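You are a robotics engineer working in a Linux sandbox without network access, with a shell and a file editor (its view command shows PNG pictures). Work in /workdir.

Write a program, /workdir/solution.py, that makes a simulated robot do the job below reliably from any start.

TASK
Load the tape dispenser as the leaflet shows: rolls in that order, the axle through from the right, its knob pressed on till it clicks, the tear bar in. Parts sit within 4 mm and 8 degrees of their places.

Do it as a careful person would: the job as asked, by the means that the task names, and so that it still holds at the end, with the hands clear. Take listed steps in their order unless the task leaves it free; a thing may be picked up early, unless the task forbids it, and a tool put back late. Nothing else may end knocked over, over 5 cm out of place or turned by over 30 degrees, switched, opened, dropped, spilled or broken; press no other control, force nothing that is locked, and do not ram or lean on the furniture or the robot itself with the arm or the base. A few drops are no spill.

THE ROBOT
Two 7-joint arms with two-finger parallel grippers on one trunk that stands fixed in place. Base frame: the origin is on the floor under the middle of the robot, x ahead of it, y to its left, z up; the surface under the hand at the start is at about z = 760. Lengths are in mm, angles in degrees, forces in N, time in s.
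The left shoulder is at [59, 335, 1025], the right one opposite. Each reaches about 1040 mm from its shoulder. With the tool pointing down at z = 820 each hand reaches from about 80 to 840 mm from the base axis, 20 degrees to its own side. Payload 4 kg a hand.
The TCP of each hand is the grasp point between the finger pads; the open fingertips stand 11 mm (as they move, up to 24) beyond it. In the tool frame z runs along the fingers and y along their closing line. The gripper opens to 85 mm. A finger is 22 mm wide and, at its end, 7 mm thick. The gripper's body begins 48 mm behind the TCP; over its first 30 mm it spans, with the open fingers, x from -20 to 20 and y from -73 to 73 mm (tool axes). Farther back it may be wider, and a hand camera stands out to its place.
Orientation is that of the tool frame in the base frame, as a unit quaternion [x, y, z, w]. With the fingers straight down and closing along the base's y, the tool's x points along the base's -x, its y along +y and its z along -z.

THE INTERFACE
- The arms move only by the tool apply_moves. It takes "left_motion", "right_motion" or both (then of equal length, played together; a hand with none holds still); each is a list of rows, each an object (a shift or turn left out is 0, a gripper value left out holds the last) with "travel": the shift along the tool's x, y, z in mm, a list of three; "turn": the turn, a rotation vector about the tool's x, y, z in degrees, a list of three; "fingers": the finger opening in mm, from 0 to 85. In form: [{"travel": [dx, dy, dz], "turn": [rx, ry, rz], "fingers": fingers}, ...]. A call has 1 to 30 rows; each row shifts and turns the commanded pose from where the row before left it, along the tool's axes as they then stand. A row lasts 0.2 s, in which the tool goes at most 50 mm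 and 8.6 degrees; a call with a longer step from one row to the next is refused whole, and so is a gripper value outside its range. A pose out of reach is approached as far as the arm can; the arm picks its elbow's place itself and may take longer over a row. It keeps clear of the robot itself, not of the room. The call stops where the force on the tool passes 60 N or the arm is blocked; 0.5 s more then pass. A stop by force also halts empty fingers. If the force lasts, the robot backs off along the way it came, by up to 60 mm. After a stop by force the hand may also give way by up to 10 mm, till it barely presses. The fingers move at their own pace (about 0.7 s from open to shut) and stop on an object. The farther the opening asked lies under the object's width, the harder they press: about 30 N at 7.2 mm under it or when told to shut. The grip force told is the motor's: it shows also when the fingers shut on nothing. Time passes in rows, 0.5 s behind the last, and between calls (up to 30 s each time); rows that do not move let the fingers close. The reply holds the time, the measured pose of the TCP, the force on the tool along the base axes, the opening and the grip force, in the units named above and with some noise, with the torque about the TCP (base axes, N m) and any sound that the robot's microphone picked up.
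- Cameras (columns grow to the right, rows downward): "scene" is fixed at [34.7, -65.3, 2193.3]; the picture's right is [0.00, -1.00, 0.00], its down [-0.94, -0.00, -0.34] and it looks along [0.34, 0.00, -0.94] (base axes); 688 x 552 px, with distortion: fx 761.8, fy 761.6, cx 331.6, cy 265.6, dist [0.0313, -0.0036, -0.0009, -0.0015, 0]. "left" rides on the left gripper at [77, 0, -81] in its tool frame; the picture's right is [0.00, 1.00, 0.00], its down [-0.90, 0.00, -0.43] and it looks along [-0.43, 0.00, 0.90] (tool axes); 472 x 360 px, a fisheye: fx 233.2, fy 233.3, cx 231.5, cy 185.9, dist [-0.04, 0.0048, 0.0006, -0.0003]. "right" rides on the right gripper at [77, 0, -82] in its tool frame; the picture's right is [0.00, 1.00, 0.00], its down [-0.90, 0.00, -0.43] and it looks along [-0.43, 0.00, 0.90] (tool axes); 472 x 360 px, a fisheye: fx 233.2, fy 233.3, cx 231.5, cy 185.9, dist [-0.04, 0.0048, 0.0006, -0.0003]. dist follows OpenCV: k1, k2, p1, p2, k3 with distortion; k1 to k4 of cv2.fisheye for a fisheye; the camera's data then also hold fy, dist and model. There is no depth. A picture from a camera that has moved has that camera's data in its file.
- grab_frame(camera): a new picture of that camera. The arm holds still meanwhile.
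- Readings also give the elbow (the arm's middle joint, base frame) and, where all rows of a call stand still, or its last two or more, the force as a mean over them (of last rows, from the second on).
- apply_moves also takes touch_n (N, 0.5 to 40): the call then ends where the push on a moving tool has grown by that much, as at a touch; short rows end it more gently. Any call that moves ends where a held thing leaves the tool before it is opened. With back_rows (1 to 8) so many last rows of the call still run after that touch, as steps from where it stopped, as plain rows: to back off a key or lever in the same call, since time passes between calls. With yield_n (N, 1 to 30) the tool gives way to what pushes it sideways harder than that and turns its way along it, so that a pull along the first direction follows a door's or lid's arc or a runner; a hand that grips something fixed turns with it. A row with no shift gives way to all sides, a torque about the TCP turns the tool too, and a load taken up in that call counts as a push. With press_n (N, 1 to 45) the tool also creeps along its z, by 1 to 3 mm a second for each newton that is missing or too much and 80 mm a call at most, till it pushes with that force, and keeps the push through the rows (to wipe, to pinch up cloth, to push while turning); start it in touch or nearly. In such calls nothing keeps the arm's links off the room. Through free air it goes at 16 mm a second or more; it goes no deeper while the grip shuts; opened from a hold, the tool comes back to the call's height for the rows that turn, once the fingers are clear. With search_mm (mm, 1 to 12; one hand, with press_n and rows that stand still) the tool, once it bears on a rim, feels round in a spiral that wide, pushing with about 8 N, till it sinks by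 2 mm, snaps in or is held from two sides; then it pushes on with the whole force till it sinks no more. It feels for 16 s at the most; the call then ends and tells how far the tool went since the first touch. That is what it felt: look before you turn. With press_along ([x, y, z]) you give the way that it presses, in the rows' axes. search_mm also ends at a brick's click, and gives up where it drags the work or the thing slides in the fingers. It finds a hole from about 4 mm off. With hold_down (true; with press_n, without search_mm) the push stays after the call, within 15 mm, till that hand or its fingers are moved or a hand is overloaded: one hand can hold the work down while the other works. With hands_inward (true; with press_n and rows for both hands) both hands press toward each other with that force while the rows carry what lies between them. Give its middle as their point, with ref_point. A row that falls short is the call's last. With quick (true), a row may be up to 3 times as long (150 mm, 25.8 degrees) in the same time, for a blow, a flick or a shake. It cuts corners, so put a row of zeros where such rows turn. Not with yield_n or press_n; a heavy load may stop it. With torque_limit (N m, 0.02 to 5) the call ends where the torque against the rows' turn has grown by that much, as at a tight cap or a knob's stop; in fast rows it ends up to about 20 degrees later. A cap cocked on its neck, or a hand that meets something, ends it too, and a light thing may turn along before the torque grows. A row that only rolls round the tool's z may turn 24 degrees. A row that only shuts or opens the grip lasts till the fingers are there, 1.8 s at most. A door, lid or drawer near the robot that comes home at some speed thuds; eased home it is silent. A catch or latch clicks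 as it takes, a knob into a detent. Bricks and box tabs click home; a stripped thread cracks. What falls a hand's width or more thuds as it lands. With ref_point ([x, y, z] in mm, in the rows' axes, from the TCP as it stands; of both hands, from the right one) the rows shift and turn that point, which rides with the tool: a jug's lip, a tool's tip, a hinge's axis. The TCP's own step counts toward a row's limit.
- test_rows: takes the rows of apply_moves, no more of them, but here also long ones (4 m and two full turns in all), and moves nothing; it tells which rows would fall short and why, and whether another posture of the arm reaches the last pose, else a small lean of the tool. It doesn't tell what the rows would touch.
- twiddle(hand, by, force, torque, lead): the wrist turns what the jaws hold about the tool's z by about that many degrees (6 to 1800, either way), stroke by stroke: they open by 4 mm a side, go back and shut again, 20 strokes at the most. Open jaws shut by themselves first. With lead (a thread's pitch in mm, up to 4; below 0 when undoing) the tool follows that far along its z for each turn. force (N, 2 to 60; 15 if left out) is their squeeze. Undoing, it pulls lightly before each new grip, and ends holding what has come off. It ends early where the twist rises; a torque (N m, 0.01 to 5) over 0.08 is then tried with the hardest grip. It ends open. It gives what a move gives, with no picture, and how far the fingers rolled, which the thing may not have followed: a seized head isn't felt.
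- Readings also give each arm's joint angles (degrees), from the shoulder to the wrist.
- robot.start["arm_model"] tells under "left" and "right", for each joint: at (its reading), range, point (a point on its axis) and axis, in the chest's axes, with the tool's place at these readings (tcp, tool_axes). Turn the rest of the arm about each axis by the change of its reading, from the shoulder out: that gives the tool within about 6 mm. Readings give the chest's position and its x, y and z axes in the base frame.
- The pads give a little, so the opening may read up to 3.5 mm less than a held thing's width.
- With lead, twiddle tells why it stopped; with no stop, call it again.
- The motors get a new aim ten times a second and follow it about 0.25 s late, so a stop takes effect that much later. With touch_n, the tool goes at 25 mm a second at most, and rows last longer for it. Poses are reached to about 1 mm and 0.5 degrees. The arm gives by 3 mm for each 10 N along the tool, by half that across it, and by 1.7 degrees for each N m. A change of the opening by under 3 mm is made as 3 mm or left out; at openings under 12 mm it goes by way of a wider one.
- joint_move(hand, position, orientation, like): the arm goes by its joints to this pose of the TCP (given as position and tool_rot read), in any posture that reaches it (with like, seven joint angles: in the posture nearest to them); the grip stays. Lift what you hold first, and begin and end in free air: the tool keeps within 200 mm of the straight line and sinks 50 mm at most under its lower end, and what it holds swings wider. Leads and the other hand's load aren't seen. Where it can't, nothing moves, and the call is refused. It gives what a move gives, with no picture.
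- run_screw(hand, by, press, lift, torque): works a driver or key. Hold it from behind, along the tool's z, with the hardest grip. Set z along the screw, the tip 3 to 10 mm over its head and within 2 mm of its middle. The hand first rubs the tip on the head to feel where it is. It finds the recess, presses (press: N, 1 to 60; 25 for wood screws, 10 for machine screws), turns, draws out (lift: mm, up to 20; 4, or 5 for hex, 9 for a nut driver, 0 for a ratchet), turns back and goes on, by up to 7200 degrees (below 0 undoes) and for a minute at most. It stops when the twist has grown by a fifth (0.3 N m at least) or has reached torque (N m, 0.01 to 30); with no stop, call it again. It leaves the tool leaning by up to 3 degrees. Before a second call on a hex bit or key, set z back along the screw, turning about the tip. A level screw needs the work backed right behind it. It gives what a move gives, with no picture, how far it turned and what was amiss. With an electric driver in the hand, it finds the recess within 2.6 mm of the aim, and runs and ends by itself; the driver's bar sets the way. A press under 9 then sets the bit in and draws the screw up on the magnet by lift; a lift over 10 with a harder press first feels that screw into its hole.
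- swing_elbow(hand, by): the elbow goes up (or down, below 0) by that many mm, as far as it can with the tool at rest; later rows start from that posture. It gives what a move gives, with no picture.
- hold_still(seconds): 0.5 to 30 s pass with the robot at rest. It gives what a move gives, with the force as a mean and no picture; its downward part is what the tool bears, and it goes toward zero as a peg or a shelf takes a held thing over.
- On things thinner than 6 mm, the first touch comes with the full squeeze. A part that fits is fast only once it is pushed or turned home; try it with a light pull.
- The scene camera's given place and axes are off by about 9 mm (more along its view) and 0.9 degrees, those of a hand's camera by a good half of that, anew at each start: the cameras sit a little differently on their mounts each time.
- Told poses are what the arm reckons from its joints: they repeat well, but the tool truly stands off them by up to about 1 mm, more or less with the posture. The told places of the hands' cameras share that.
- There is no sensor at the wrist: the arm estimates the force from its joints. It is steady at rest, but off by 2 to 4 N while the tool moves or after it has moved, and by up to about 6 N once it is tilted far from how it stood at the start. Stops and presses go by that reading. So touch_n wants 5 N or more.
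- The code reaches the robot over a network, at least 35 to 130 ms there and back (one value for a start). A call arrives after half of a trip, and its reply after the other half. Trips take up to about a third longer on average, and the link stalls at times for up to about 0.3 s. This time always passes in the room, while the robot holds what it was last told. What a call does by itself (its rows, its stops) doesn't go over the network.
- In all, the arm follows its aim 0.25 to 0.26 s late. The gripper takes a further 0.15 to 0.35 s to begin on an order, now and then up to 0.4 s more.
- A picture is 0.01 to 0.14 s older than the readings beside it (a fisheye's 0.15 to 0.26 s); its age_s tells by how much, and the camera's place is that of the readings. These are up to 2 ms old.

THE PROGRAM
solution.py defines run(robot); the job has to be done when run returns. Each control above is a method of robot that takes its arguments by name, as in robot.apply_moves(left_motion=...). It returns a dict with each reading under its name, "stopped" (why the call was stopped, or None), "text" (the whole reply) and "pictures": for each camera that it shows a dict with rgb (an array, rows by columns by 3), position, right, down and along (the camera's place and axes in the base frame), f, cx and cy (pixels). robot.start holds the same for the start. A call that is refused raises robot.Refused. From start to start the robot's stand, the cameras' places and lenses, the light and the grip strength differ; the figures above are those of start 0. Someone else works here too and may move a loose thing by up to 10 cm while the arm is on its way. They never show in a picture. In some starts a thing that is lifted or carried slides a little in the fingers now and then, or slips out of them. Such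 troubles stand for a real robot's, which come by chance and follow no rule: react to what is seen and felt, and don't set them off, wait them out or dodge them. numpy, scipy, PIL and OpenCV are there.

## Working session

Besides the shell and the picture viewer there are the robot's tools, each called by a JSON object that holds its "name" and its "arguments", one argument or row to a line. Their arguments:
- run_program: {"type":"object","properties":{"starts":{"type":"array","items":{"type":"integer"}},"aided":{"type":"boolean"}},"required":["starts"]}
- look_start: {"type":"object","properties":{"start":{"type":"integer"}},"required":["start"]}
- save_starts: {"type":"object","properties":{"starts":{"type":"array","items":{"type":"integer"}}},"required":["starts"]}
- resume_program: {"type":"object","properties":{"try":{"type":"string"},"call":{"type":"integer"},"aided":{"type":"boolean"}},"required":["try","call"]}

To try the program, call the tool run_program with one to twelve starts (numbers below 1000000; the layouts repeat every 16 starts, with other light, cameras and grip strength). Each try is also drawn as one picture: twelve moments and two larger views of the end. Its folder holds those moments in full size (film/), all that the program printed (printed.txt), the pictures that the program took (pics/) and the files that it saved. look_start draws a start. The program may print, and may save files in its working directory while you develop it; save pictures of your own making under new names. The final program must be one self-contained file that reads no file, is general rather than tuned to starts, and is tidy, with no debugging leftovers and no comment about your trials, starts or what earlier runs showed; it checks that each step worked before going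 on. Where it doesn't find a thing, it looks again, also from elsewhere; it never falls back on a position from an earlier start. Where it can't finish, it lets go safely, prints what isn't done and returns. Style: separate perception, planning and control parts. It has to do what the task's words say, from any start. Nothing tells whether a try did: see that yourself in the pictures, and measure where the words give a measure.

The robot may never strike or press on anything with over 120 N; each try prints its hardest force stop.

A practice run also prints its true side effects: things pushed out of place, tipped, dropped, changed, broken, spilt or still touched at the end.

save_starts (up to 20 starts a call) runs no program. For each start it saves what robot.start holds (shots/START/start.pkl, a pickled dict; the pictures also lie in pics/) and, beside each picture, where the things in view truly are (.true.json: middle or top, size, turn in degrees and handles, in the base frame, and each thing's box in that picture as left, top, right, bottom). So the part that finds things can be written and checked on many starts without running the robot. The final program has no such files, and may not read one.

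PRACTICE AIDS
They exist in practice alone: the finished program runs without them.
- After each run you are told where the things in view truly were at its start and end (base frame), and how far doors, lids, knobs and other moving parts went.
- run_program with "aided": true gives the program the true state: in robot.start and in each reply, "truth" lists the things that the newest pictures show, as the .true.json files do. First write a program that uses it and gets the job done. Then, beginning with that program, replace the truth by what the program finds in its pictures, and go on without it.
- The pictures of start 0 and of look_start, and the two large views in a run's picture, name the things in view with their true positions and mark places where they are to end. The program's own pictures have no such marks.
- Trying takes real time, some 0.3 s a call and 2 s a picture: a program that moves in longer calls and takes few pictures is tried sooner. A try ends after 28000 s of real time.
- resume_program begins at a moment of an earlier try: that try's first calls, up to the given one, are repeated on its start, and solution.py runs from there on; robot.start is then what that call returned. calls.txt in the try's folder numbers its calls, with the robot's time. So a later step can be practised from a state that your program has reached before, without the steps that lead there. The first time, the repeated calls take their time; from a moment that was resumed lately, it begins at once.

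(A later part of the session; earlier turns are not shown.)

```bash
cd /workdir && cat src/d_finding.py
```

```text
# ----------------------------------------------------------------------------------------------
# Perception: finding the parts and reading the leaflet
# ----------------------------------------------------------------------------------------------

ROLL_FOOTPRINT = (ROLL_DIAMETER - 4, ROLL_WIDTH + 6)
NOT_FOUND = (0.0, None)


def grid(xs, ys, z=0.0):
    xs, ys = np.meshgrid(xs, ys, indexing='ij')
    return np.stack([xs, ys, np.full(xs.shape, z)], axis=-1)


def blobs(shots, levels, masks, plane, extent, size, yaws, count):
    """Poses in a plane at which a rectangle of that size stands out in the level images, best first."""
    pitch = float(np.clip(min(size) / 8, 2, 6))
    inner = np.maximum(np.round(np.divide(size, 2 * pitch) - 0.5).astype(int), 0)
    margin, found = 3, []
    for yaw in yaws:
        frame = plane @ turn(yaw * Z)
        half = np.abs(turn(yaw * Z)[:2, :2].T) @ extent + np.divide(size, 2) + (margin + 1) * pitch
        points = grid(*(np.arange(-h, h, pitch) for h in half))
        total = weight = 0
        for shot, level, mask in zip(shots, levels, masks):
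            pixels = shot.project(carry(frame, points))
            seen = sample(mask, pixels)
            total, weight = total + seen * sample(level, pixels), weight + seen
        seen = np.minimum(weight, 1)
        level = total / (weight + 1e-6) * seen

        def mean(reach, offset=(0, 0)):
            window = (2 * int(reach[1]) + 1, 2 * int(reach[0]) + 1)
            share, value = (np.roll(cv2.blur(image, window), offset, (0, 1)) for image in (seen, level))
            return value / (share + 1e-3), share

        inside, visible = mean(inner)
        steps = []
        for reach, offset in (((1, inner[1]), (inner[0] + margin, 0)), ((inner[0], 1), (0, inner[1] + margin))):
            for sign in (-1, 1):
                outside, share = mean(reach, np.multiply(offset, sign))
                steps.append((inside - outside) * np.minimum(2 * share, 1))
        score = (np.minimum(*steps[:2]) + np.mean(steps, axis=0)) * np.clip(2.5 * visible - 1, 0, 1)
        score[np.any(np.abs(carry(turn(yaw * Z), points)[..., :2]) > extent, axis=-1)] = 0
        peaks = np.argwhere((score > 0.15) & (score >= cv2.dilate(score, np.ones((7, 7)))))
        found += [(score[i, j], frame @ shift(*points[i, j])) for i, j in peaks]
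    poses = []
    for _, pose in sorted(found, key=first, reverse=True):
        if len(poses) < count and all(norm(pose[:3, 3] - other[:3, 3]) > 20 for other in poses):
            poses.append(pose)
    return poses


def chroma(colours):
    """Log colours without their brightness."""
    return colours - np.mean(colours, axis=-1, keepdims=True)


def tape_colour(colours):
    """The colour of patterned tape: that of its part least like white."""
    whiteness = colours.min(1) - 2 * norm(chroma(colours + BOARD_COLOUR), axis=1)
    return np.median(colours[whiteness <= np.percentile(whiteness, 40)], axis=0)


def tape_tint(colour):
    """The tint for a colour that is relative to its backdrop. Pale tape is told from shadows by its hue alone."""
    direction = chroma(colour) + 0.25 * min(colour @ colour, 1) ** 2 * colour.mean()
    return tuple(4 * direction / (direction @ direction) ** 0.75)


def colour_gap(one, other):
    """How unlike two colours are; hue counts most, as print and shade change the rest."""
    def features(colours):
        hue = chroma(colours + BOARD_COLOUR)
        strength = norm(hue, axis=-1, keepdims=True)
        return np.concatenate([hue / np.hypot(strength, 0.25), 0.3 * strength, 0.25 * colours.max(-1)[..., None]], -1)
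    return norm(features(one) - features(other), axis=-1)


def match(gaps):
    """The best column for each row, the widest gap among them, and by how much any other choice is worse."""
    rows, columns = linear_sum_assignment(gaps)
    rivals = []
    for pair in zip(rows, columns):
        without = gaps.copy()
        without[pair] = 10
        rivals.append(without[linear_sum_assignment(without)].sum())
    return columns, gaps[rows, columns].max(), min(rivals) - gaps[rows, columns].sum()


def calibrate_on_pads(mount, shots):
    """Find a camera's mount roughly, from where it sees its own gripper's pads."""
    views, told, results = [(shot.gripper, shot) for shot in shots], mount.pose, []
    for depth in (0, -12, 12, -24, 24):
        mount.pose = told @ shift(z=depth)
        fit({mount: (10, 10, 8, 0, 0, 1)}, views)
        results.append((np.mean([support(*view) for view in views]), mount.pose))
    mount.pose = max(results, key=first)[1]


class Part(Thing):
    """A thing that can be searched for.

    From above it covers its footprint, whose middle lies at middle in its own frame. At rest its
    origin is at height above the board. An outline with less support than enough is not believed.
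    Its home is where it was first seen to rest.
    """
    tumbles = False

    def __init__(self, name, shape, footprint, enough, height=0.0, middle=(0, 0, 0)):
        super().__init__(name, shape)
        self.footprint, self.enough, self.height, self.middle = footprint, enough, height, np.array(middle, float)
        self.home = None

    @property
    def clearly(self):
        """So much support leaves no doubt."""
        return self.enough + 0.15

    def ends(self, pose):
        return carry(pose, self.middle + np.outer((-0.5, 0.5), self.footprint[1] * Y))

    def fit(self, shots, spread, others):
        fit({self: spread}, [(self, shot) for shot in shots], others)

    def support(self, shot, others):
        return support(self, shot, others)

    def attitudes(self, pose):
        """Poses from which to fit the part if it has come to lie about there."""
        return [pose, pose @ shift(*self.middle) @ turn(180 * Z) @ shift(*-self.middle)]

    def leeway(self, size):
        """The spread for a lost part that may be so far off."""
        return size, size, 0, 0, 0, size / 2


class Stand(Part):
    """Its slots look alike, so a wide fit has to be tried a slot to either side as well."""

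    def fit(self, shots, spread, others):
        super().fit(shots, spread, others)
        if spread[1] > SLOT_PITCH / 3:
            fits = []
            for self.pose in [self.pose @ shift(y=slots * SLOT_PITCH) for slots in (0, -1, 1)]:
                super().fit(shots, np.minimum(spread, 4), others)
                fits.append((sum(self.support(shot, others) for shot in shots), self.pose))
            self.pose = max(fits, key=first)[1]


class Axle(Part):
    """It may lie in its cradle, on the board or on the table."""
    tumbles = True

    def attitudes(self, pose):
        return [shift(z=rise) @ way for way in super().attitudes(pose) for rise in (0, -BOARD_THICKNESS)]

    def leeway(self, size):
        return size, 1.5 * size, size / 2, size / 4, 0, size / 2


class Round(Part):
    """A short round part, which may fall any way up. Its colour is relative to the board's."""
    tumbles = True

    def __init__(self, name, shape, footprint, enough, diameter, colour):
        super().__init__(name, shape, footprint, enough, diameter / 2)
        self.colour = colour

    def attitudes(self, pose):
        angles = [(0, 90), *itertools.product(range(0, 180, 30), [0]), *itertools.product(range(0, 360, 60), [55])]
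        return [pose] + [upright(pose[:3, 3], yaw) @ turn(pitch * X) for yaw, pitch in angles]

    def leeway(self, size):
        return size, size, size, 2 * size, 0, 2 * size


class Bar(Part):
    """The tear bar. While it stands only its top shows, as its sides mirror their surroundings.

    From afar the ends of that are then told by where its long edges stop.
    """

    @property
    def tumbles(self):
        return self.local is not None and abs(self.local[2, 0]) > 0.35

    @property
    def shape(self):
        return self.whole if self.tumbles else self.top

    @shape.setter
    def shape(self, whole):
        self.whole, self.top = whole, bar_top(BAR_LENGTH)

    def edges(self, shot, others):
        """For points on the lines of its top's edges: how far along they are, and how well they are confirmed."""
        outline = Outline(Thing('line', bar_top(2 * BAR_LENGTH), self.pose), shot, others)
        return carry(inverse(self.pose), outline.points)[:, 1], outline.confirmed()

    def fit(self, shots, spread, others):
        if not (self.tumbles or self.carrier):
            super().fit(shots, (spread[0], 0, *spread[2:]), others)
            along, confirmed = np.hstack([self.edges(shot, others) for shot in shots])
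            offsets = np.arange(-4 * spread[1], 4 * spread[1], 0.5)
            scores = (np.abs(along - offsets[:, None]) < BAR_LENGTH / 2) @ (confirmed - 0.4) - 0.01 * np.abs(offsets)
            self.pose, spread = self.pose @ shift(y=offsets[scores.argmax()]), np.minimum(spread, 4)
        super().fit(shots, spread, others)

    def support(self, shot, others):
        if self.tumbles:
            return super().support(shot, others)
        along, confirmed = self.edges(shot, others)
        inside, beyond = np.abs(along) < BAR_LENGTH / 2, np.abs(np.abs(along) - BAR_LENGTH / 2 - 15) < 12
        return confirmed[inside].sum() / max(inside.sum(), 50) - confirmed[beyond].sum() / max(2 * beyond.sum(), 1)

    def attitudes(self, pose):
        return [pose]

    def leeway(self, size):
        return size / 2, size, size, 0.5 * size, 2 * size * self.tumbles, size / 4


LYING_BAR = Part('tear bar', bar_shape(), (BAR_HEIGHT, BAR_LENGTH), 0.5, BAR_THICKNESS / 2)

# A tear bar that falls on the stand is more or less in the grooves, or lies across the walls.
# One that falls on its rack lies on that, or leans on it.
BAR_RESTS = [shift(z=5) @ BAR_SEAT, shift(GROOVE_X, 0, GROOVE_TOP + 3) @ turn(85 * Y),
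             shift(-20, 0, GROOVE_TOP + 6) @ turn(70 * Y)]
RACK_RESTS = [shift(z=-1) @ turn(90 * Y), *(shift(15 * side, 0, -5.5) @ turn(-67 * side * Y) for side in (-1, 1))]


def new_roll(colour):
    return Round('roll', roll_shape(tape_tint(colour), tape_tint(-colour)), ROLL_FOOTPRINT, 0.45, ROLL_DIAMETER, colour)


class Scene:
    """What is known of the board and the parts."""

    def __init__(self):
        self.board = Part('board', [plate(BOARD_SIZE, 0, PALE_WOOD)], BOARD_SIZE, 0.3)
        self.stand = Stand('stand', stand_shape(), (85, 2 * STAND_END), 0.4, middle=(0, 0, 20))
        self.axle = Axle('axle', axle_shape(), (19, HEAD_LENGTH + SHAFT_LENGTH), 0.45, CRADLE_HEIGHT,
                         middle=(0, SHAFT_LENGTH / 2, 0))
        self.knob = Round('knob', knob_shape(), (KNOB_DIAMETER, KNOB_LENGTH + 4), 0.52, KNOB_DIAMETER, KNOB_COLOUR)
        self.bar = Bar('tear bar', bar_shape(), (6, BAR_LENGTH), 0.5, BAR_HEIGHT / 2, middle=(0, 0, BAR_HEIGHT / 2))
        self.table, self.leaflet = Thing('table', table_shape()), Thing('leaflet', leaflet_shape())
        self.rack = Thing('rack', rack_shape())
        self.table.put(np.eye(4), self.board)
        self.rolls = []

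    def parts(self, *but):
        """The parts whose poses are known."""
        every = [self.stand, self.axle, self.knob, self.bar, *self.rolls]
        return [part for part in every if part.pose is not None and part not in but]

    def obstacles(self, part):
        """What the fingers have to keep clear of when they take a part."""
        self.rack.pose = self.bar.home
        return [thing for thing in (*self.parts(part), self.table, self.leaflet, self.rack) if thing.pose is not None]

    def board_colour(self, shot):
        """The board's log colour in a shot; other colours are taken relative to it."""
        across, along = np.divide(BOARD_SIZE, 2) - 8
        points = carry(self.board.pose, grid(np.arange(-across, across, 8), np.arange(-along, along, 8)))
        colours = shot.colours(points, self.parts())
        if len(colours) < 10:
            colours = shot.log.reshape(-1, 3)
        return np.median(colours[colours.sum(1) >= np.median(colours.sum(1))], axis=0)

    def colour_at(self, pose, shot):
        """The colour of the tape of a roll at that pose; None if it is hidden."""
        angles, ys = np.meshgrid(np.radians(np.arange(0, 360, 6)), np.linspace(-5, 5, 5))
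        radial = np.stack([np.cos(angles), 0 * ys, np.sin(angles)], axis=-1).reshape(-1, 3)
        axial = np.where(ys.reshape(-1, 1) > 0, Y, -Y)
        points = carry(pose, np.vstack([radial * ROLL_DIAMETER / 2 + ys.reshape(-1, 1) * Y,
                                        radial * (ROLL_DIAMETER / 2 - 3) + axial * ROLL_WIDTH / 2]))
        outward = np.vstack([radial, axial]) @ pose[:3, :3].T
        lit = (np.sum(unit(shot.camera[:3, 3] - points) * outward, axis=1) > 0.25) & (outward[:, 2] > 0.6)
        colours = shot.colours(points[lit]) if lit.any() else []
        return tape_colour(colours - self.board_colour(shot)) if len(colours) > 10 else None

    def looks_like(self, part, shot):
        """Whether a loose axle is of even wood all along, and a roll that is not held has its own colour."""
        if part is self.axle and not part.carrier:
            colours = shot.colours(carry(part.pose, grid((-5, 5), np.arange(-6, SHAFT_LENGTH, 4))))
            gaps = colour_gap(colours - self.board_colour(shot), AXLE_COLOUR)
            return len(gaps) > 10 and np.percentile(gaps, 75) < 0.25
        if part not in self.rolls or part.carrier not in (None, self.stand):
            return True
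        colour = self.colour_at(part.pose, shot)
        if colour is None:
            return False
        gaps = {roll: colour_gap(colour, roll.colour) for roll in self.rolls}
        return gaps[part] < min(0.28, min(gaps.values()) + 0.05)

    def turn_knob_round(self, shots):
        """Reverse the knob's pose if the shots show its bore in the other end; true if so."""
        circle, votes = np.array([carry(turn(angle * Y), X) for angle in range(0, 360, 20)]), 0
        for shot in shots:
            facing = unit(shot.camera[:3, 3] - self.knob.place) @ self.knob.pose[:3, 1]
            face = self.knob.pose @ shift(y=np.sign(facing) * KNOB_LENGTH / 2)
            middle, rim = (shot.colours(carry(face, radius * circle)) for radius in (2, 9))
            if abs(facing) > 0.2 and min(len(middle), len(rim)) > 8:
                bored = np.median(middle, axis=0).mean() < np.median(rim, axis=0).mean() - 0.2
                votes += facing if bored else -facing
        if votes > 0:
            self.knob.pose = self.knob.pose @ turn(180 * Z)
        return votes > 0

    def at_home(self, part):
        """Whether a part rests much as it did at first."""
        miss = carry(inverse(part.home), part.place)
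        return (not part.carrier and norm(miss) < 30 and abs(miss[2]) < 5
                and abs(part.pose[:3, 1] @ part.home[:3, 1]) > 0.95)

    def beside_board(self, points):
        return np.any(2 * np.abs(carry(inverse(self.board.pose), points)[..., :2]) > BOARD_SIZE)

    def clearance(self, part, pose):
        """How high a part at that pose is above the board, or above the table if it is beside the board."""
        points = carry(pose, part.shape[0].points)
        return points[:, 2].min() - self.board.place[2] + BOARD_THICKNESS * self.beside_board(points)

    def backdrop(self, part, shot):
        """The colour that a part is seen against, relative to the board's."""
        over_stand = np.all(2 * np.abs(carry(inverse(self.stand.pose), part.place)[:2]) < self.stand.footprint)
        if over_stand and part.carrier in (None, self.stand):
            return STAND_ON_BOARD
        if part.carrier is None and self.beside_board(part.place):
            around = shot.colours(part.place + grid(*[np.linspace(-50, 50, 12)] * 2))
            if len(around):
                return np.median(around, axis=0) - self.board_colour(shot)
        return 0

    def has_room(self, part):
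        """Whether a loose part is neither sunk into the board nor in another part's place."""
        return (part.carrier is not None or not part.tumbles or self.clearance(part, part.pose) > -6
                and all(norm(part.place - other.place) > 14 for other in self.parts(part)))

    def best_fit(self, part, shots, poses, spread, pool=np.mean):
        """Fit a part from each of the poses; gives the best support, pooled over the shots, and its pose.

        spread is a twist, or a size for the part's leeway.
        """
        before, best, others = part.local, NOT_FOUND, self.parts(part)
        for part.pose in poses:
            if part in self.rolls:
                part.shape[0].tint = tape_tint(part.colour - self.backdrop(part, shots[0]))
            part.fit(shots, part.leeway(spread) if np.isscalar(spread) else spread, others)
            quality = pool([part.support(shot, others) for shot in shots])
            if quality > best[0] and self.has_room(part) and self.looks_like(part, shots[0]):
                best = quality, part.pose
        part.local = before
        return best

    def track(self, part, shots, spread, poses=None, pool=np.mean):
        """Fit a part near where it was, or near the poses; if that fails, its pose stays as it was."""
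        quality, pose = self.best_fit(part, shots, [part.pose] if poses is None else poses, spread, pool)
        if quality >= part.enough:
            part.pose = pose
        return quality >= part.enough

    def follow(self, part, shot, spreads):
        """The same with the first of the spreads that does about as well as any."""
        quality, pose = NOT_FOUND
        for spread in spreads:
            if quality < 0.7:
                better, elsewhere = self.best_fit(part, [shot], [part.pose], spread)
                if better > quality + 0.06:
                    quality, pose = better, elsewhere
        if quality >= part.enough:
            part.pose = pose
        return quality >= part.enough

    def absent(self, shot):
        """The loose parts that the shot should show where they were, but does not."""
        def in_view(part):
            points = carry(part.pose, part.shape[0].points)
            return shot.overlooks(part.ends(part.pose), 0.75) and len(shot.colours(points)) > 0.9 * len(points)

        return [part for part in self.parts(self.stand) if not part.carrier and in_view(part)
                and self.best_fit(part, [shot], [part.pose], 3)[0] < 0.7 * part.enough]

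    def spots_by_shape(self, part, shots, yaws, margin, steepness=0.6):
        """Poses on the board, or up to margin beside it, at which the shots show a part's footprint whole."""
        tint = np.float32(part.shape[0].tint)
        levels = [np.clip((shot.log - self.board_colour(shot)) @ tint, -1, 3) for shot in shots]
        masks = [shot.uncovered(other for other in self.parts(part) if other.carrier is not part) for shot in shots]
        middles = blobs(shots, levels, masks, self.board.pose @ shift(z=part.height + part.middle[2]),
                        np.divide(BOARD_SIZE, 2) + margin, part.footprint, yaws, 7)
        poses = [middle @ shift(*-part.middle) for middle in middles]
        return [pose for pose in poses if any(shot.overlooks(part.ends(pose), steepness) for shot in shots)]

    def spots_by_colour(self, part, shot):
        """The same for patches of a part's colour on or around the board; large ones near the board come first."""
        half, plane = np.divide(BOARD_SIZE, 2), self.board.pose @ shift(z=part.height)
        points = grid(*(np.arange(-reach, reach, 2) for reach in half + 200))
        pixels = shot.project(carry(plane, points))
        alike = colour_gap(sample(shot.log, pixels) - self.board_colour(shot), part.colour) < 0.22
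        alike = np.uint8(alike & (sample(shot.uncovered(), pixels) > 0.5))
        stats = cv2.connectedComponentsWithStats(cv2.morphologyEx(alike, cv2.MORPH_CLOSE, np.ones((3, 3))))[2][1:]
        found = []
        for left, top, width, height, area in stats:
            middle = points[top + height // 2, left + width // 2]
            place = carry(plane, middle[None])
            printed = self.leaflet.shape[0].depth(carry(inverse(self.leaflet.pose), place)) > 15
            if 30 < area < 1500 and not printed and shot.overlooks(place, 0.6):
                found.append((area / (1 + np.maximum(np.abs(middle[:2]) - half, 0).max() / 40), shift(*place[0])))
        return [spot for _, spot in sorted(found, key=first, reverse=True)[:6]]

    def grounded(self, part, pose, shot):
        """A pose moved along the line of sight till the part lies on another part, the board or the table."""
        ray = unit(pose[:3, 3] - shot.camera[:3, 3])
        ahead = max(ahead[0] for *_, ahead in shot.surfaces(pose[None, :3, 3], self.parts(part)))
        bearer = max(pose[2, 3] - ahead * ray[2] - self.board.place[2], 0)
        return shift(*-ray / ray[2] * (self.clearance(part, pose) - bearer)) @ pose

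    def seek(self, part, shots, yaws, steepness=0.6):
        """Search the shots for a part that rests on the board, turned by one of the yaws, like best_fit."""
        width, length = part.footprint
        return self.best_fit(part, shots, self.spots_by_shape(part, shots, yaws, width / 2 - 17, steepness),
                             (10, 8 + length / 15, 0, 0, 0, 2 + 300 / length), max)

    def seek_lost(self, part, shot):
        """The same for a part that may be turned anyhow or, if it tumbles, lie beside the board or on something."""
        yaws = range(0, 180, 4)
        if isinstance(part, Round):
            spots = self.spots_by_colour(part, shot)
        else:
            spots = self.spots_by_shape(part, [shot], yaws, 20 + 130 * part.tumbles)
        poses = [pose for spot in spots for pose in part.attitudes(spot)]
        if part is self.bar:
            lying = self.spots_by_shape(LYING_BAR, [shot], yaws, -10)
            poses += [spot @ turn(90 * Y) for spot in lying]
            rests = [*(self.stand.pose @ BAR_RESTS), *(() if part.home is None else part.home @ RACK_RESTS)]
            likely = [pose for pose in rests if shot.overlooks(part.ends(pose), 0.6)]
            likely += [spot @ shift(y=y) @ turn(90 * Y) for spot in lying[:3] for y in (-15, 0, 15)]
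        else:
            likely = [self.grounded(part, pose, shot) for pose in poses if part.tumbles]
        return self.fit_lost(part, [shot], likely, poses)

    def fit_lost(self, part, shots, likely, rough):
        """Like best_fit: closely from the likely poses, and with wide leeway from the rough ones."""
        return max(self.best_fit(part, shots, likely, 6), self.best_fit(part, shots, rough, 12), key=first)

    def find_board(self, shots):
        levels = [shot.log @ np.float32(PALE_WOOD) for shot in shots]
        poses = blobs(shots, levels, [shot.uncovered() for shot in shots], shift(600, 0, SURFACE + BOARD_THICKNESS),
                      (300, 400), BOARD_SIZE, range(-15, 16, 3), 3)
        return self.track(self.board, shots, (15, 25, 0, 0, 0, 3), poses, max)

    def calibrate(self, mount, shots):
        """Refine a camera's mount and the stand's pose together; true if the shots bear them out."""
        views = [(self.stand, shot) for shot in shots]
        for spread in ((10, 10, 8, 0, 0, 5), (3, 10, 0, 0, 0, 1), (1, 1, 0, 0, 0, 1)):
            self.stand.fit(shots, spread, ())
            fit({mount: (3, 3, 3, 1, 1, 1), self.stand: (5, 5, 5, 0, 0, 3)},
                views + [(shot.gripper, shot) for shot in shots], search=False)
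        return min(support(*view) for view in views[-2:]) >= self.stand.enough

    def level(self, height):
        """Set the height of the board's top."""
        for thing in (self.board, self.stand):
            thing.pose = upright((*thing.place[:2], height), heading(thing.pose))

    def possible_rolls(self, shot):
        """What may be rolls, of whatever colour, on the board right under the camera; each with its support.

        A faint outline will do if, unlike a shadow, it has a vivid colour.
        """
        board = self.board_colour(shot)
        level = 4 * norm(chroma(shot.log - board), axis=2) + 2 * np.maximum((board - shot.log).min(2) - 0.4, 0)
        plane, inner = self.board.pose @ shift(z=ROLL_DIAMETER / 2), np.divide(BOARD_SIZE, 2) - 15
        for spot in blobs([shot], [np.minimum(level, 2)], [shot.uncovered(self.parts())], plane, inner,
                          ROLL_FOOTPRINT, [0], 14):
            if abs(unit(shot.camera[:3, 3] - spot[:3, 3]) @ plane[:3, 1]) < 0.4:
                quality, roll = self.roll_near(spot, shot)
                if (roll and np.all(np.abs(carry(inverse(plane), roll.place)[:2]) < inner)
                        and (quality > 0.7 or norm(chroma(roll.colour)) > 0.22)):
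                    yield quality, roll

    def roll_near(self, pose, shot):
        """Fit a roll of the colour that is seen there; gives its support and the roll."""
        for spread in ((8, 10, 0, 0, 0, 12), (3, 3, 0, 0, 0, 5)):
            colour = self.colour_at(pose, shot)
            if colour is None:
                return NOT_FOUND
            roll = new_roll(colour)
            quality, pose = self.best_fit(roll, [shot], [pose], spread)
            if quality < 0.28:
                return NOT_FOUND
        roll.put(pose)
        return quality, roll

    def find_parts(self, shots):
        """Find the loose parts in shots from along the board; the rolls last, as any colour may be theirs."""
        self.rolls.clear()
        for part in (self.bar, self.axle, self.knob):
            quality, pose = max((self.seek(part, [shot], range(-12, 13, 4)) for shot in shots), key=first)
            part.put(pose if quality >= part.enough else None)
        for _, roll in sorted((find for shot in shots for find in self.possible_rolls(shot)), key=first, reverse=True):
            if all(overlap(roll, part) < -8 for part in self.parts()):
                self.rolls.append(roll)
        for part in self.parts(self.stand):
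            part.home = part.pose

    def read_leaflet(self, shot):
        """The rolls, from left to right, as the leaflet's picture from above shows them; None if in doubt."""
        footprint = np.multiply(self.stand.footprint, PRINT_SCALE)
        panel = Part('panel', [plate(footprint, 0, PRINT)], footprint, 0.6)
        slope = self.board.pose @ shift(BOARD_SIZE[0] / 2 + LEAFLET_GAP, 0, -BOARD_THICKNESS)
        slope = slope @ turn(-LEAFLET_SLOPE * Y)
        poses = blobs([shot], [shot.log @ np.float32(PRINT)], [shot.uncovered()], slope @ shift(x=130), (130, 600),
                      footprint, [0], 4)
        if not self.track(panel, [shot], (8, 8, 12, 0, 4, 3), poses):
            return None
        self.leaflet.pose = slope @ shift(y=carry(inverse(slope), panel.place)[1])
        margins = grid(footprint[0] / 2 * np.array([-1.3, -1.2, 1.2, 1.3]), np.arange(-50, 50, 2))
        spots = [PRINT_SCALE * grid(HOLE_X + np.arange(-17, 18, 2), y + np.arange(-4, 5)) for y in SLOT_YS]
        paper, *patches = (shot.colours(carry(panel.pose, points)) for points in (margins, *spots))
        if min(map(len, (paper, *patches))) < 50:
            return None
        colours = [tape_colour(patch - np.median(paper, axis=0) + PAPER_ON_BOARD) for patch in patches]
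        chosen, worst, margin = match(np.array([[colour_gap(colour, roll.colour) for roll in self.rolls]
                                                for colour in colours]))
        return [self.rolls[index] for index in chosen] if worst < 0.4 and margin > 0.06 else None
```

```bash
cd /workdir && cat src/g_job.py
```

```text
# ----------------------------------------------------------------------------------------------
# The job
# ----------------------------------------------------------------------------------------------

STANDOFF = 55.0
STATIONS = (330, 200, 70, -60, -190, -320)
FRONT_ROW, BACK_ROW = -25.0, 100.0
NUDGES = (0.0, 0.0, -1.0, 1.0, 0.0, -2.0, 2.0, 0.0, 0.0, 0.0)
ATTEMPTS = len(NUDGES)
PECKS = (0.0, -1.6, 1.6, -3.2, 3.2, 4.8)
STAND_SPREADS = ((5, 5, 0, 0, 0, 2.5), (16, 16, 0, 0, 0, 8))

# How a part is checked at its seat: the spread of the fit, the support that is enough, and the miss that is allowed.
# A roll among its neighbours shows little of its outline, but its colour tells it.
SEAT_CHECKS = {'roll': ((4, 3, 0, 0, 0, 3), 0.28, 6), 'axle': ((0, 10, 0, 0, 0, 0), 0.45, 4),
               'knob': ((0, 5, 0, 0, 0, 0), 0.45, 4), 'tear bar': ((2, 5, 0, 0, 0, 1), 0.45, 4)}
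OFFERED_SPREADS = {'roll': ((0, 8, 6, 15, 0, 0), (0, 12, 12, 30, 0, 0)), 'tear bar': ((2, 6, 0, 0, 0, 4),)}


class Job:
    """The steps of the job. Each one checks its result, and can be tried again from where it failed."""

    def __init__(self, robot):
        self.rig, self.scene = Rig(robot), Scene()
        self.left, self.right = self.rig.arms['left'], self.rig.arms['right']
        self.stand = self.scene.stand
        self.order, self.missing, self.failed_grasps, self.dropped = None, {}, [], False
        self.busy, self.attempt = self.left, 0
        self.stand_views = [functools.partial(self.view_stand, tilt) for tilt in (20, 5)]

    def steps(self):
        return [('finding the stand', self.find_stand),
                ('reading the order of the rolls', self.read_order),
                *((f'roll {slot + 1}', functools.partial(self.load_roll, slot)) for slot in range(SLOT_COUNT)),
                ('the check of the rolls', self.check_rolls),
                ('the axle', self.insert_axle),
                ('the knob', self.press_knob),
                ('the tear bar', self.insert_bar),
                ('the final check', self.inspect),
                ('the spare rolls', self.restore_spares)]

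    def persist(self, name, step):
        """Try a step till it has worked. After a few setbacks, what is held is gripped anew."""
        self.failed_grasps.clear()
        for self.attempt in range(ATTEMPTS):
            try:
                if self.stand in self.missing:
                    self.recover(self.stand)
                if self.attempt in (3, 5, 8):
                    self.put_back()
                step()
                return True
            except Setback as setback:
                print(f'{name}: {setback}')
                self.notice_losses()
        return False

    def run(self):
        steps = self.steps()
        while steps and self.persist(*steps[0]):
            steps.pop(0)
        self.missing.clear()
        self.persist('letting go', self.withdraw)
        print('Not done: ' + ', '.join(name for name, _ in steps) if steps else 'The dispenser is loaded.')

    # Looking

    def use(self, arm):
        """Make room for an arm."""
        self.partner(arm).park()
        self.busy = arm
        return arm

    def partner(self, arm):
        return self.rig.arms[OTHER[arm.hand]]

    def nearest_arm(self, target):
        """The nearer one of the arms whose hands are empty."""
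        arms = [arm for arm in self.rig.arms.values() if not self.held_by(arm)]
        return self.use(min(arms, key=lambda arm: norm(target - shoulder(arm.hand))))

    def view(self, arm, target, distance, yaw, tilt=0):
        arm.travel(view_pose(arm.hand, arm.mount, target, distance, yaw, tilt), slack=25)
        arm.raise_elbow()
        return arm.look()

    def view_board(self, station, ahead=FRONT_ROW):
        target = carry(self.scene.board.pose, (ahead, station, 0))
        return self.view(self.nearest_arm(target), target, 250 + 10 * NUDGES[self.attempt], 180, 20)

    def stations_from(self, place):
        """Places along the board: the one nearest to a place, then others ever farther from it."""
        start = np.clip(carry(inverse(self.scene.board.pose), place)[1], min(STATIONS), max(STATIONS))
        return sorted([start, *(y for y in STATIONS if abs(y - start) > 50)], key=lambda y: abs(y - start))

    def lose(self, part):
        """Note that a part has to be searched for, beginning where it last was."""
        self.missing[part] = carry(part.pose, part.middle)
        if part is not self.stand:
            part.put(None)

    def recover(self, part):
        """Look all along the board for a lost part. A doubtful find waits till no clear one has turned up."""
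        doubtful = NOT_FOUND
        stations = self.stations_from(self.missing.get(part, self.stand.place))
        for ahead, station in itertools.product((FRONT_ROW, BACK_ROW), stations):
            shot = self.view_board(station, ahead)
            self.review(shot, part)
            quality, pose = self.scene.seek_lost(part, shot)
            if quality < part.clearly:
                doubtful = max(doubtful, (quality, pose), key=first)
            elif self.examine(part, pose):
                break
        else:
            if doubtful[0] < part.enough or not self.examine(part, doubtful[1]):
                raise Setback(f'the {part.name} is not found')
        self.missing.pop(part, None)

    def review(self, shot, wanted=None):
        """What falls may knock other parts away: note those, and roughly where they now are."""
        for part in self.scene.absent(shot):
            self.lose(part)
        for part in self.missing:
            if part.pose is None and part is not wanted:
                quality, pose = self.scene.seek_lost(part, shot)
                part.put(pose if quality >= part.clearly else None)

    def examine(self, part, pose):
        """Look at a part that may have fallen from three sides, to tell just how it lies; false if it isn't there."""
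        part.put(pose)
        if part is self.stand:
            return True
        middle = carry(pose, part.middle)
        shots = [self.view(self.nearest_arm(middle), middle, 190 + 5 * self.attempt, yaw, tilt)
                 for yaw, tilt in ((110, 0), (180, 30), (250, 0))]
        quality, pose = self.scene.fit_lost(part, shots, [pose], part.attitudes(pose))
        if quality < 0.8 * part.enough:
            part.put(None)
            return False
        part.put(shift(z=max(-self.scene.clearance(part, pose), 0)) @ pose)
        if part is self.scene.knob:
            self.scene.turn_knob_round(shots)
        return True

    def check_stand(self, shot):
        """Refine the stand's pose; true if it has hardly changed."""
        before = self.stand.pose
        if not self.scene.follow(self.stand, shot, STAND_SPREADS):
            self.lose(self.stand)
            raise Setback('the stand is not where it was')
        return norm(step_between(before, self.stand.pose)) < 3

    def sits(self, part, seat, shot):
        """Whether the shot shows a part at its seat."""
        part.put(seat, self.stand)
        spread, enough, miss = SEAT_CHECKS[part.name]
        quality, pose = self.scene.best_fit(part, [shot], [part.pose], spread)
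        if quality >= enough:
            part.pose = pose
        return quality >= enough and np.abs(step_between(seat, part.local)).max() <= miss

    def astray(self, seats, *views):
        """Those of the parts that none of the views shows at their seats."""
        for view in views:
            if seats:
                shot = view()
                self.check_stand(shot)
                seats = {part: seat for part, seat in seats.items() if not self.sits(part, seat, shot)}
        return list(seats)

    def confirm(self, part, seat):
        """See that a part that has been let go sits at its seat; if need be, from another side."""
        if self.astray({part: seat}, self.busy.look, *self.stand_views):
            raise Setback(f'the {part.name} is not seen in its place')

    def view_stand(self, tilt):
        middle = carry(self.stand.pose, (HOLE_X, 0, HOLE_Z))
        return self.view(self.busy, middle, 200, 180, tilt + 3 * self.attempt)

    # Handling

    def held_by(self, arm):
        return next((part for part in self.scene.parts() if part.carrier is arm), None)

    def notice_losses(self):
        """Give up the grip on whatever has left the fingers."""
        for arm in self.rig.arms.values():
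            part = self.held_by(arm)
            if part and not arm.holds():
                self.lose(part)
                self.dropped = True

    def aim_at(self, arm, part, grip, approach, spread):
        """Bring the open fingers over a part, and see just where it is; gives the shot, if it is there."""
        for _ in range(3):
            before = part.pose
            arm.travel(before @ approach @ shift(z=-STANDOFF), grip.opening)
            shot = arm.look()
            if part.carrier is self.stand:
                self.check_stand(shot)
            if not self.scene.track(part, [shot], spread):
                return None
            if norm(step_between(before, part.pose)) < 6:
                break
        return shot

    def grasp(self, arm, part, grip, approach):
        tool = part.pose @ approach
        endwise = abs(approach[1, 2]) > 0.5
        arm.to(tool @ shift(z=15 - STANDOFF)).go()
        if arm.feel(tool, 8) < (12 if endwise else 4 if grip.flank else 2.5):
            arm.shut(grip)
            if arm.holds():
                return
        arm.let_go(grip.opening, STANDOFF)
        raise Setback(f'the fingers have missed the {part.name}')

    def pick(self, part, places):
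        """Find a part, and lift it with the hand that best gets it to the places.

        If it was missed from close by, but is found at the same spot again, it is only hidden from there.
        """
        scene, missed_at = self.scene, self.missing.get(part, np.inf)
        lost = part.pose is None or part in self.missing
        if lost:
            self.recover(part)
        hidden = norm(carry(part.pose, part.middle) - missed_at) < 10
        if lost and not hidden:
            self.failed_grasps.clear()
        if part.home is None:
            part.home = pose_of((*part.place[:2], scene.board.place[2] + part.height), scene.board.pose[:3, :3])
        choice = choose_grasp(part, places, scene.obstacles(part), self.busy.hand, self.failed_grasps)
        if not choice:
            if lost:
                self.drag(part)
            self.lose(part)
            raise Setback(f'there is no room to grip the {part.name}')
        self.failed_grasps.append(choice)
        hand, grip, hold, approach = choice
        arm = self.use(self.rig.arms[hand])
        level = part.pose[2, 2] > 0.98
        spread = (8, 8, 0, 0, 0, 2 + 200 / part.footprint[1]) if level else 4
        shot = self.aim_at(arm, part, grip, approach, spread)
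        if not (shot or hidden):
            self.lose(part)
            raise Setback(f'the {part.name} is not where it was')
        if shot and part is scene.knob and scene.turn_knob_round([shot]):
            self.failed_grasps.clear()
            raise Setback('the knob lies the other way round')
        if level and scene.at_home(part):
            part.home = pose_of((*part.place[:2], part.home[2, 3]), part.home[:3, :3])
        self.grasp(arm, part, grip, approach)
        self.failed_grasps.clear()
        part.put(hold, arm)
        arm.rise()

    def drag(self, part):
        """Draw a part to where there is more room, with the shut fingertips on its top."""
        arm, obstacles = self.nearest_arm(part.place), self.scene.obstacles(part)
        offset = choose_drag(part, [obstacle for obstacle in obstacles if obstacle is not self.scene.table])
        tool = pressing_pose(arm.hand, part, obstacles)
        arm.travel(shift(z=15) @ tool, 0)
        if arm.feel(shift(z=-3) @ tool, 5) < 8:
            arm.wipe(offset, 7)
        arm.rise().go()

    def fetch(self, part, *seats):
        """Have a part in a hand that can bring it to its seats on the stand; gives that arm."""
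        places = [self.stand.pose @ seat for seat in seats]
        for _ in range(3):
            if part.carrier not in self.rig.arms.values():
                self.pick(part, places)
            arm = self.use(part.carrier)
            way = route(arm.hand, part, arm.grip, part.local, places)[1]
            if way == 'carry':
                return arm
            if way == 'hand over':
                self.hand_over(part)
            else:
                self.put_back()
        raise Setback(f'the {part.name} is not held the right way')

    def hand_over(self, part):
        """Pass a part that was lying down to the other hand, which takes it with its usual grip."""
        giver, taker, grip = part.carrier, self.partner(part.carrier), GRIPS[part.name][0]
        meeting, hold = meeting_pose(taker.hand, grip, self.scene.board.pose), hold_pose(grip, 0)
        giver.travel(offering_pose(giver.hand, grip, meeting, part.local))
        self.scene.follow(part, self.look_at_held(part), OFFERED_SPREADS[part.name])
        giver.land(offering_pose(giver.hand, grip, meeting, part.local))
        tool = meeting @ inverse(hold)
        taker.travel(tool @ shift(z=-70), grip.opening)
        taker.to(tool, 15).shut(grip)
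        if taker.reading('width') < grip.squeeze + 2:
            taker.let_go(grip.opening, 70)
            raise Setback(f'the other hand has missed the {part.name}')
        part.put(hold, taker)
        giver.let_go(giver.grip.opening, 70)

    def tool_at(self, part, seat):
        """The tool pose that has a held part at a place on the stand."""
        return tool_for(part.carrier.hand, part.carrier.grip, self.stand.pose @ seat, part.local)

    def look_at_held(self, part, *spreads):
        """See how a part lies in the fingers, if spreads are given; gives the shot."""
        shot = part.carrier.look()
        if not part.carrier.holds():
            raise Setback(f'the {part.name} has slipped out')
        if spreads and not self.scene.follow(part, shot, spreads):
            raise Setback(f'the {part.name} is not seen in the fingers')
        return shot

    def hover(self, part, seat, *spreads):
        """Hold a part at a place by the stand; see how it lies in the fingers, and just where the stand is."""
        for _ in range(3):
            part.carrier.travel(self.tool_at(part, seat))
            if self.check_stand(self.look_at_held(part, *spreads)):
                return

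    def release(self, part, seat):
        """Let a part go at its seat."""
        arm = part.carrier
        part.put(seat, self.stand)
        arm.let_go(arm.grip.release, STANDOFF)

    def put_back(self):
        """Put whatever is held down as it rested at first; if the grip doesn't allow that, as it was picked up."""
        for arm in self.rig.arms.values():
            part = self.held_by(arm)
            if part:
                pose = resting_place(arm.hand, part, arm.grip, self.scene.board.pose, self.scene.parts(part))
                tool = tool_for(arm.hand, arm.grip, pose, part.local)
                if tilt_of(tool) > MAX_TILT + 10:
                    tool, pose = arm.gripped_at, arm.gripped_at @ part.local
                self.use(arm).travel(shift(z=35) @ tool, slack=15)
                arm.feel(tool, 6)
                part.put(pose)
                arm.let_go(arm.grip.release, STANDOFF)

    def withdraw(self):
        self.put_back()
        for arm in self.rig.arms.values():
            arm.park()

    # The steps

    def find_stand(self):
        """Bring the arms into good postures, and find the board and the stand from high up."""
        shots = []
        for arm in self.rig.arms.values():
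            earlier = [] if self.attempt else [arm.shot(self.rig.robot.start)]
            ahead, aside = 470 + 50 * NUDGES[self.attempt], 250 - 15 * self.attempt
            arm.swing_to(shift(ahead, aside * SIDES[arm.hand], SURFACE + 270) @ turn(-25 * Y) @ turn(180 * Z) @ DOWN)
            arm.fingers(85).go()
            shots.append(arm.look())
            calibrate_on_pads(arm.mount, earlier + shots[-1:])
        if not self.scene.find_board(shots):
            raise Setback('the board is not found')
        yaws = range(-40, 41, 10)
        quality, self.stand.pose = self.scene.seek(self.stand, shots, yaws, 0.3)
        if quality < self.stand.clearly:
            quality, self.stand.pose = self.scene.seek(self.stand, [self.view_board(0)], yaws)
        if quality < 0.8 * self.stand.enough:
            raise Setback('the stand is not found')
        self.calibrate()

    def calibrate(self):
        """Look at the stand from both ends with each hand, to learn just how the cameras sit."""
        heights = []
        for arm in (self.right, self.left):
            self.use(arm)
            middle = carry(self.stand.pose, self.stand.middle)
            shots = [self.view(arm, middle, 190 + 10 * self.attempt, yaw) for yaw in (270, 90)]
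            if not self.scene.calibrate(arm.mount, shots):
                raise Setback('the stand is not where it seemed to be')
            heights.append(self.stand.place[2])
        self.scene.level(np.mean(heights))

    def read_order(self):
        scene = self.scene
        scene.find_parts([self.view_board(station) for station in STATIONS])
        if len(scene.rolls) < SLOT_COUNT:
            raise Setback('too few rolls are found')
        for station in self.stations_from(np.mean([roll.place for roll in scene.rolls], axis=0)):
            target = carry(scene.board.pose, (BOARD_SIZE[0] / 2 + 45, station, 45))
            self.order = scene.read_leaflet(self.view(self.nearest_arm(target), target, 200, 180, 45))
            if self.order:
                return
        raise Setback("the leaflet's rolls are not all found")

    def load_roll(self, slot):
        roll, seat = self.order[slot], ROLL_SEATS[slot]
        arm = self.fetch(roll, seat)
        self.hover(roll, shift(z=STANDOFF) @ seat, (0, 6, 6, 10, 0, 0), (0, 12, 12, 25, 0, 12))
        tool = self.tool_at(roll, shift(y=0.5 * NUDGES[self.attempt]) @ seat)
        arm.to(shift(z=18) @ tool, 20).go()
        if arm.feel(tool, 8) > 2.5:
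            raise Setback('the roll does not go into its slot')
        self.release(roll, seat)
        self.confirm(roll, seat)

    def check_rolls(self):
        """Before the axle shuts them in, see that each roll still is in its slot."""
        for slot, roll in enumerate(self.order):
            if roll.carrier is not self.stand:
                self.load_roll(slot)
        for roll in self.astray(dict(zip(self.order, ROLL_SEATS)), *self.stand_views):
            self.load_roll(self.order.index(roll))

    def insert_axle(self):
        axle = self.scene.axle
        if axle.carrier is self.stand:
            self.use(self.right)
            self.hold_head()
            self.right.let_go(HEAD_GRIP.release, STANDOFF)
        else:
            self.thread_axle()
        self.confirm(axle, AXLE_SEAT)

    def thread_axle(self):
        """Push the axle through, while the left fingers keep the stand from sliding away."""
        axle, left = self.scene.axle, self.left
        start = shift(y=-SHAFT_LENGTH - PEG_LENGTH - 8) @ AXLE_SEAT
        right = self.fetch(axle, start, AXLE_SEAT)
        self.hover(axle, shift(0, -45, 50) @ AXLE_SEAT, (0, 6, 0, 6, 0, 1.5), (0, 10, 6, 15, 0, 1.5))
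        right.travel(self.tool_at(axle, start))
        self.sight_axle()

        stop = tool_for('left', STOP_GRIP, self.stand.pose @ KNOB_SEAT, hold_pose(STOP_GRIP, 0))
        left.travel(shift(y=8) @ stop, STOP_GRIP.opening)
        left.to(stop, 4).go()
        spin = spin_for('right', AXLE_GRIP, self.stand.pose @ AXLE_SEAT, axle.local)[0]
        way = [self.stand.pose @ shift(z=1.5 * NUDGES[self.attempt]) @ seat @ spin @ inverse(axle.local)
               for seat in (start, AXLE_SEAT @ shift(y=3))]
        right.land(way[0])
        short = right.feel(way[1], 10)
        if short > 6:
            right.to(way[0], 15).go()
        left.to(shift(y=10) @ left.aim, 5).rise().go()
        if short > 6:
            raise Setback('the axle does not go through')
        self.release(axle, AXLE_SEAT)

    def sight_axle(self):
        """The right camera can't see the axle's tip: the left one tells its height, against the stand."""
        axle = self.scene.axle
        shot = self.view(self.left, carry(self.stand.pose, (HOLE_X, -STAND_END, HOLE_Z)), 170, 180, 55)
        shot.mount = Thing('camera', [], shot.mount.pose)
        fit({shot.mount: (1.5, 1.5, 1.5, 0, 0, 0)}, [(self.stand, shot)], self.scene.parts(), search=False)
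        poses = [axle.pose @ turn(pitch * X) for pitch in (0, -4, 4, -8, 8)]
        quality, pose = self.scene.best_fit(axle, [shot], poses, (0, 0, 0, 3, 0, 0))
        if quality >= 0.3:
            axle.pose = pose

    def hold_head(self):
        """Grip the axle's head with the right hand and push it home; gives its pose in that hand."""
        axle, hold = self.scene.axle, hold_pose(HEAD_GRIP, 0)
        approach = spin_for('right', HEAD_GRIP, axle.pose, hold)[0] @ inverse(hold)
        if not self.aim_at(self.right, axle, HEAD_GRIP, approach, (0, 12, 0, 0, 0, 0)):
            raise Setback("the axle's head is not seen")
        self.grasp(self.right, axle, HEAD_GRIP, approach)
        lack = AXLE_SEAT[1, 3] - axle.local[1, 3]
        if lack > 1.5:
            self.right.to(shift(*lack * self.stand.pose[:3, 1]) @ self.right.aim, 4).go()
        axle.put(AXLE_SEAT, self.stand)
        return hold

    def press_knob(self):
        knob = self.scene.knob
        if knob.carrier is not self.stand:
            left = self.fetch(knob, KNOB_SEAT)
            left.travel(self.tool_at(knob, shift(0, 40, 45) @ KNOB_SEAT))
            self.look_at_held(knob, (0, 6, 0, 0, 0, 0), (0, 10, 10, 15, 0, 0))
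            head = self.hold_head()
            try:
                self.hover(knob, shift(0, -20, 55) @ KNOB_SEAT)
                self.find_peg(head)
                clicked = any(self.rig.squeeze(force, 5) for force in (20, 26, 32, 38, 44))
                self.rig.squeeze(1, 10)
                if not clicked:
                    left.to(shift(y=PEG_LENGTH + 8) @ left.aim, 5).go()
                    raise Setback('the knob does not click')
                self.release(knob, KNOB_SEAT)
            finally:
                self.right.let_go(HEAD_GRIP.release, STANDOFF)
        self.confirm(knob, KNOB_SEAT)

    def find_peg(self, head):
        """Slip the knob on to the peg. If it bears on the peg's end instead, the hands stay farther apart."""
        knob, left = self.scene.knob, self.left
        for height in PECKS:
            seat = shift(z=height) @ KNOB_SEAT
            before = self.tool_at(knob, shift(y=PEG_LENGTH + 6) @ seat)
            left.travel(before)
            left.to(self.tool_at(knob, seat), 3).rows.append(STILL)
            left.go()
            if norm(knob.place - (self.right.pose @ head)[:3, 3]) < HEAD_TO_KNOB + 6.5:
                return
            left.to(before, 6).go()
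        raise Setback('the knob does not go on to the peg')

    def insert_bar(self):
        bar = self.scene.bar
        above = shift(z=GROOVE_DEPTH + 6) @ BAR_SEAT
        arm = self.fetch(bar, BAR_SEAT)
        for _ in range(3):
            self.hover(bar, above, (1.5, 6, 0, 0, 0, 1))
            miss = step_between(self.stand.pose @ above, bar.pose)
            if abs(miss[0]) + np.radians(abs(miss[5])) * BAR_LENGTH / 2 < 0.4:
                break
        tool = self.tool_at(bar, shift(z=-1) @ BAR_SEAT)
        if arm.feel(tool, 7) > GROOVE_DEPTH - 4:
            arm.search_down(8, 4)
        elif not arm.is_at(tool):
            arm.feel(tool, 12)
        if arm.pose[2, 3] > tool[2, 3] + 8:
            raise Setback('the tear bar does not go into its grooves')
        self.release(bar, BAR_SEAT)
        self.confirm(bar, BAR_SEAT)

    def inspect(self):
        scene = self.scene
        seats = {**dict(zip(self.order, ROLL_SEATS)), scene.axle: AXLE_SEAT, scene.knob: KNOB_SEAT, scene.bar: BAR_SEAT}
        astray = self.astray(seats, *self.stand_views)
        if astray:
            raise Setback('not seen in place: ' + ', '.join(part.name for part in astray))

    def restore_spares(self):
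        """If something has fallen, see that the spare rolls still stand in their places."""
        for roll in [roll for roll in self.scene.rolls if self.dropped and roll not in self.order]:
            for _ in range(3):
                if not roll.carrier and roll not in self.missing:
                    self.review(self.view(self.nearest_arm(roll.place), roll.place, 230, 180, 20), roll)
                if roll in self.missing:
                    self.recover(roll)
                if self.scene.at_home(roll):
                    break
                self.fetch(roll, inverse(self.stand.pose) @ roll.home)
                self.put_back()
            else:
                raise Setback('a spare roll does not stay in its place')


def run(robot):
    Job(robot).run()
```

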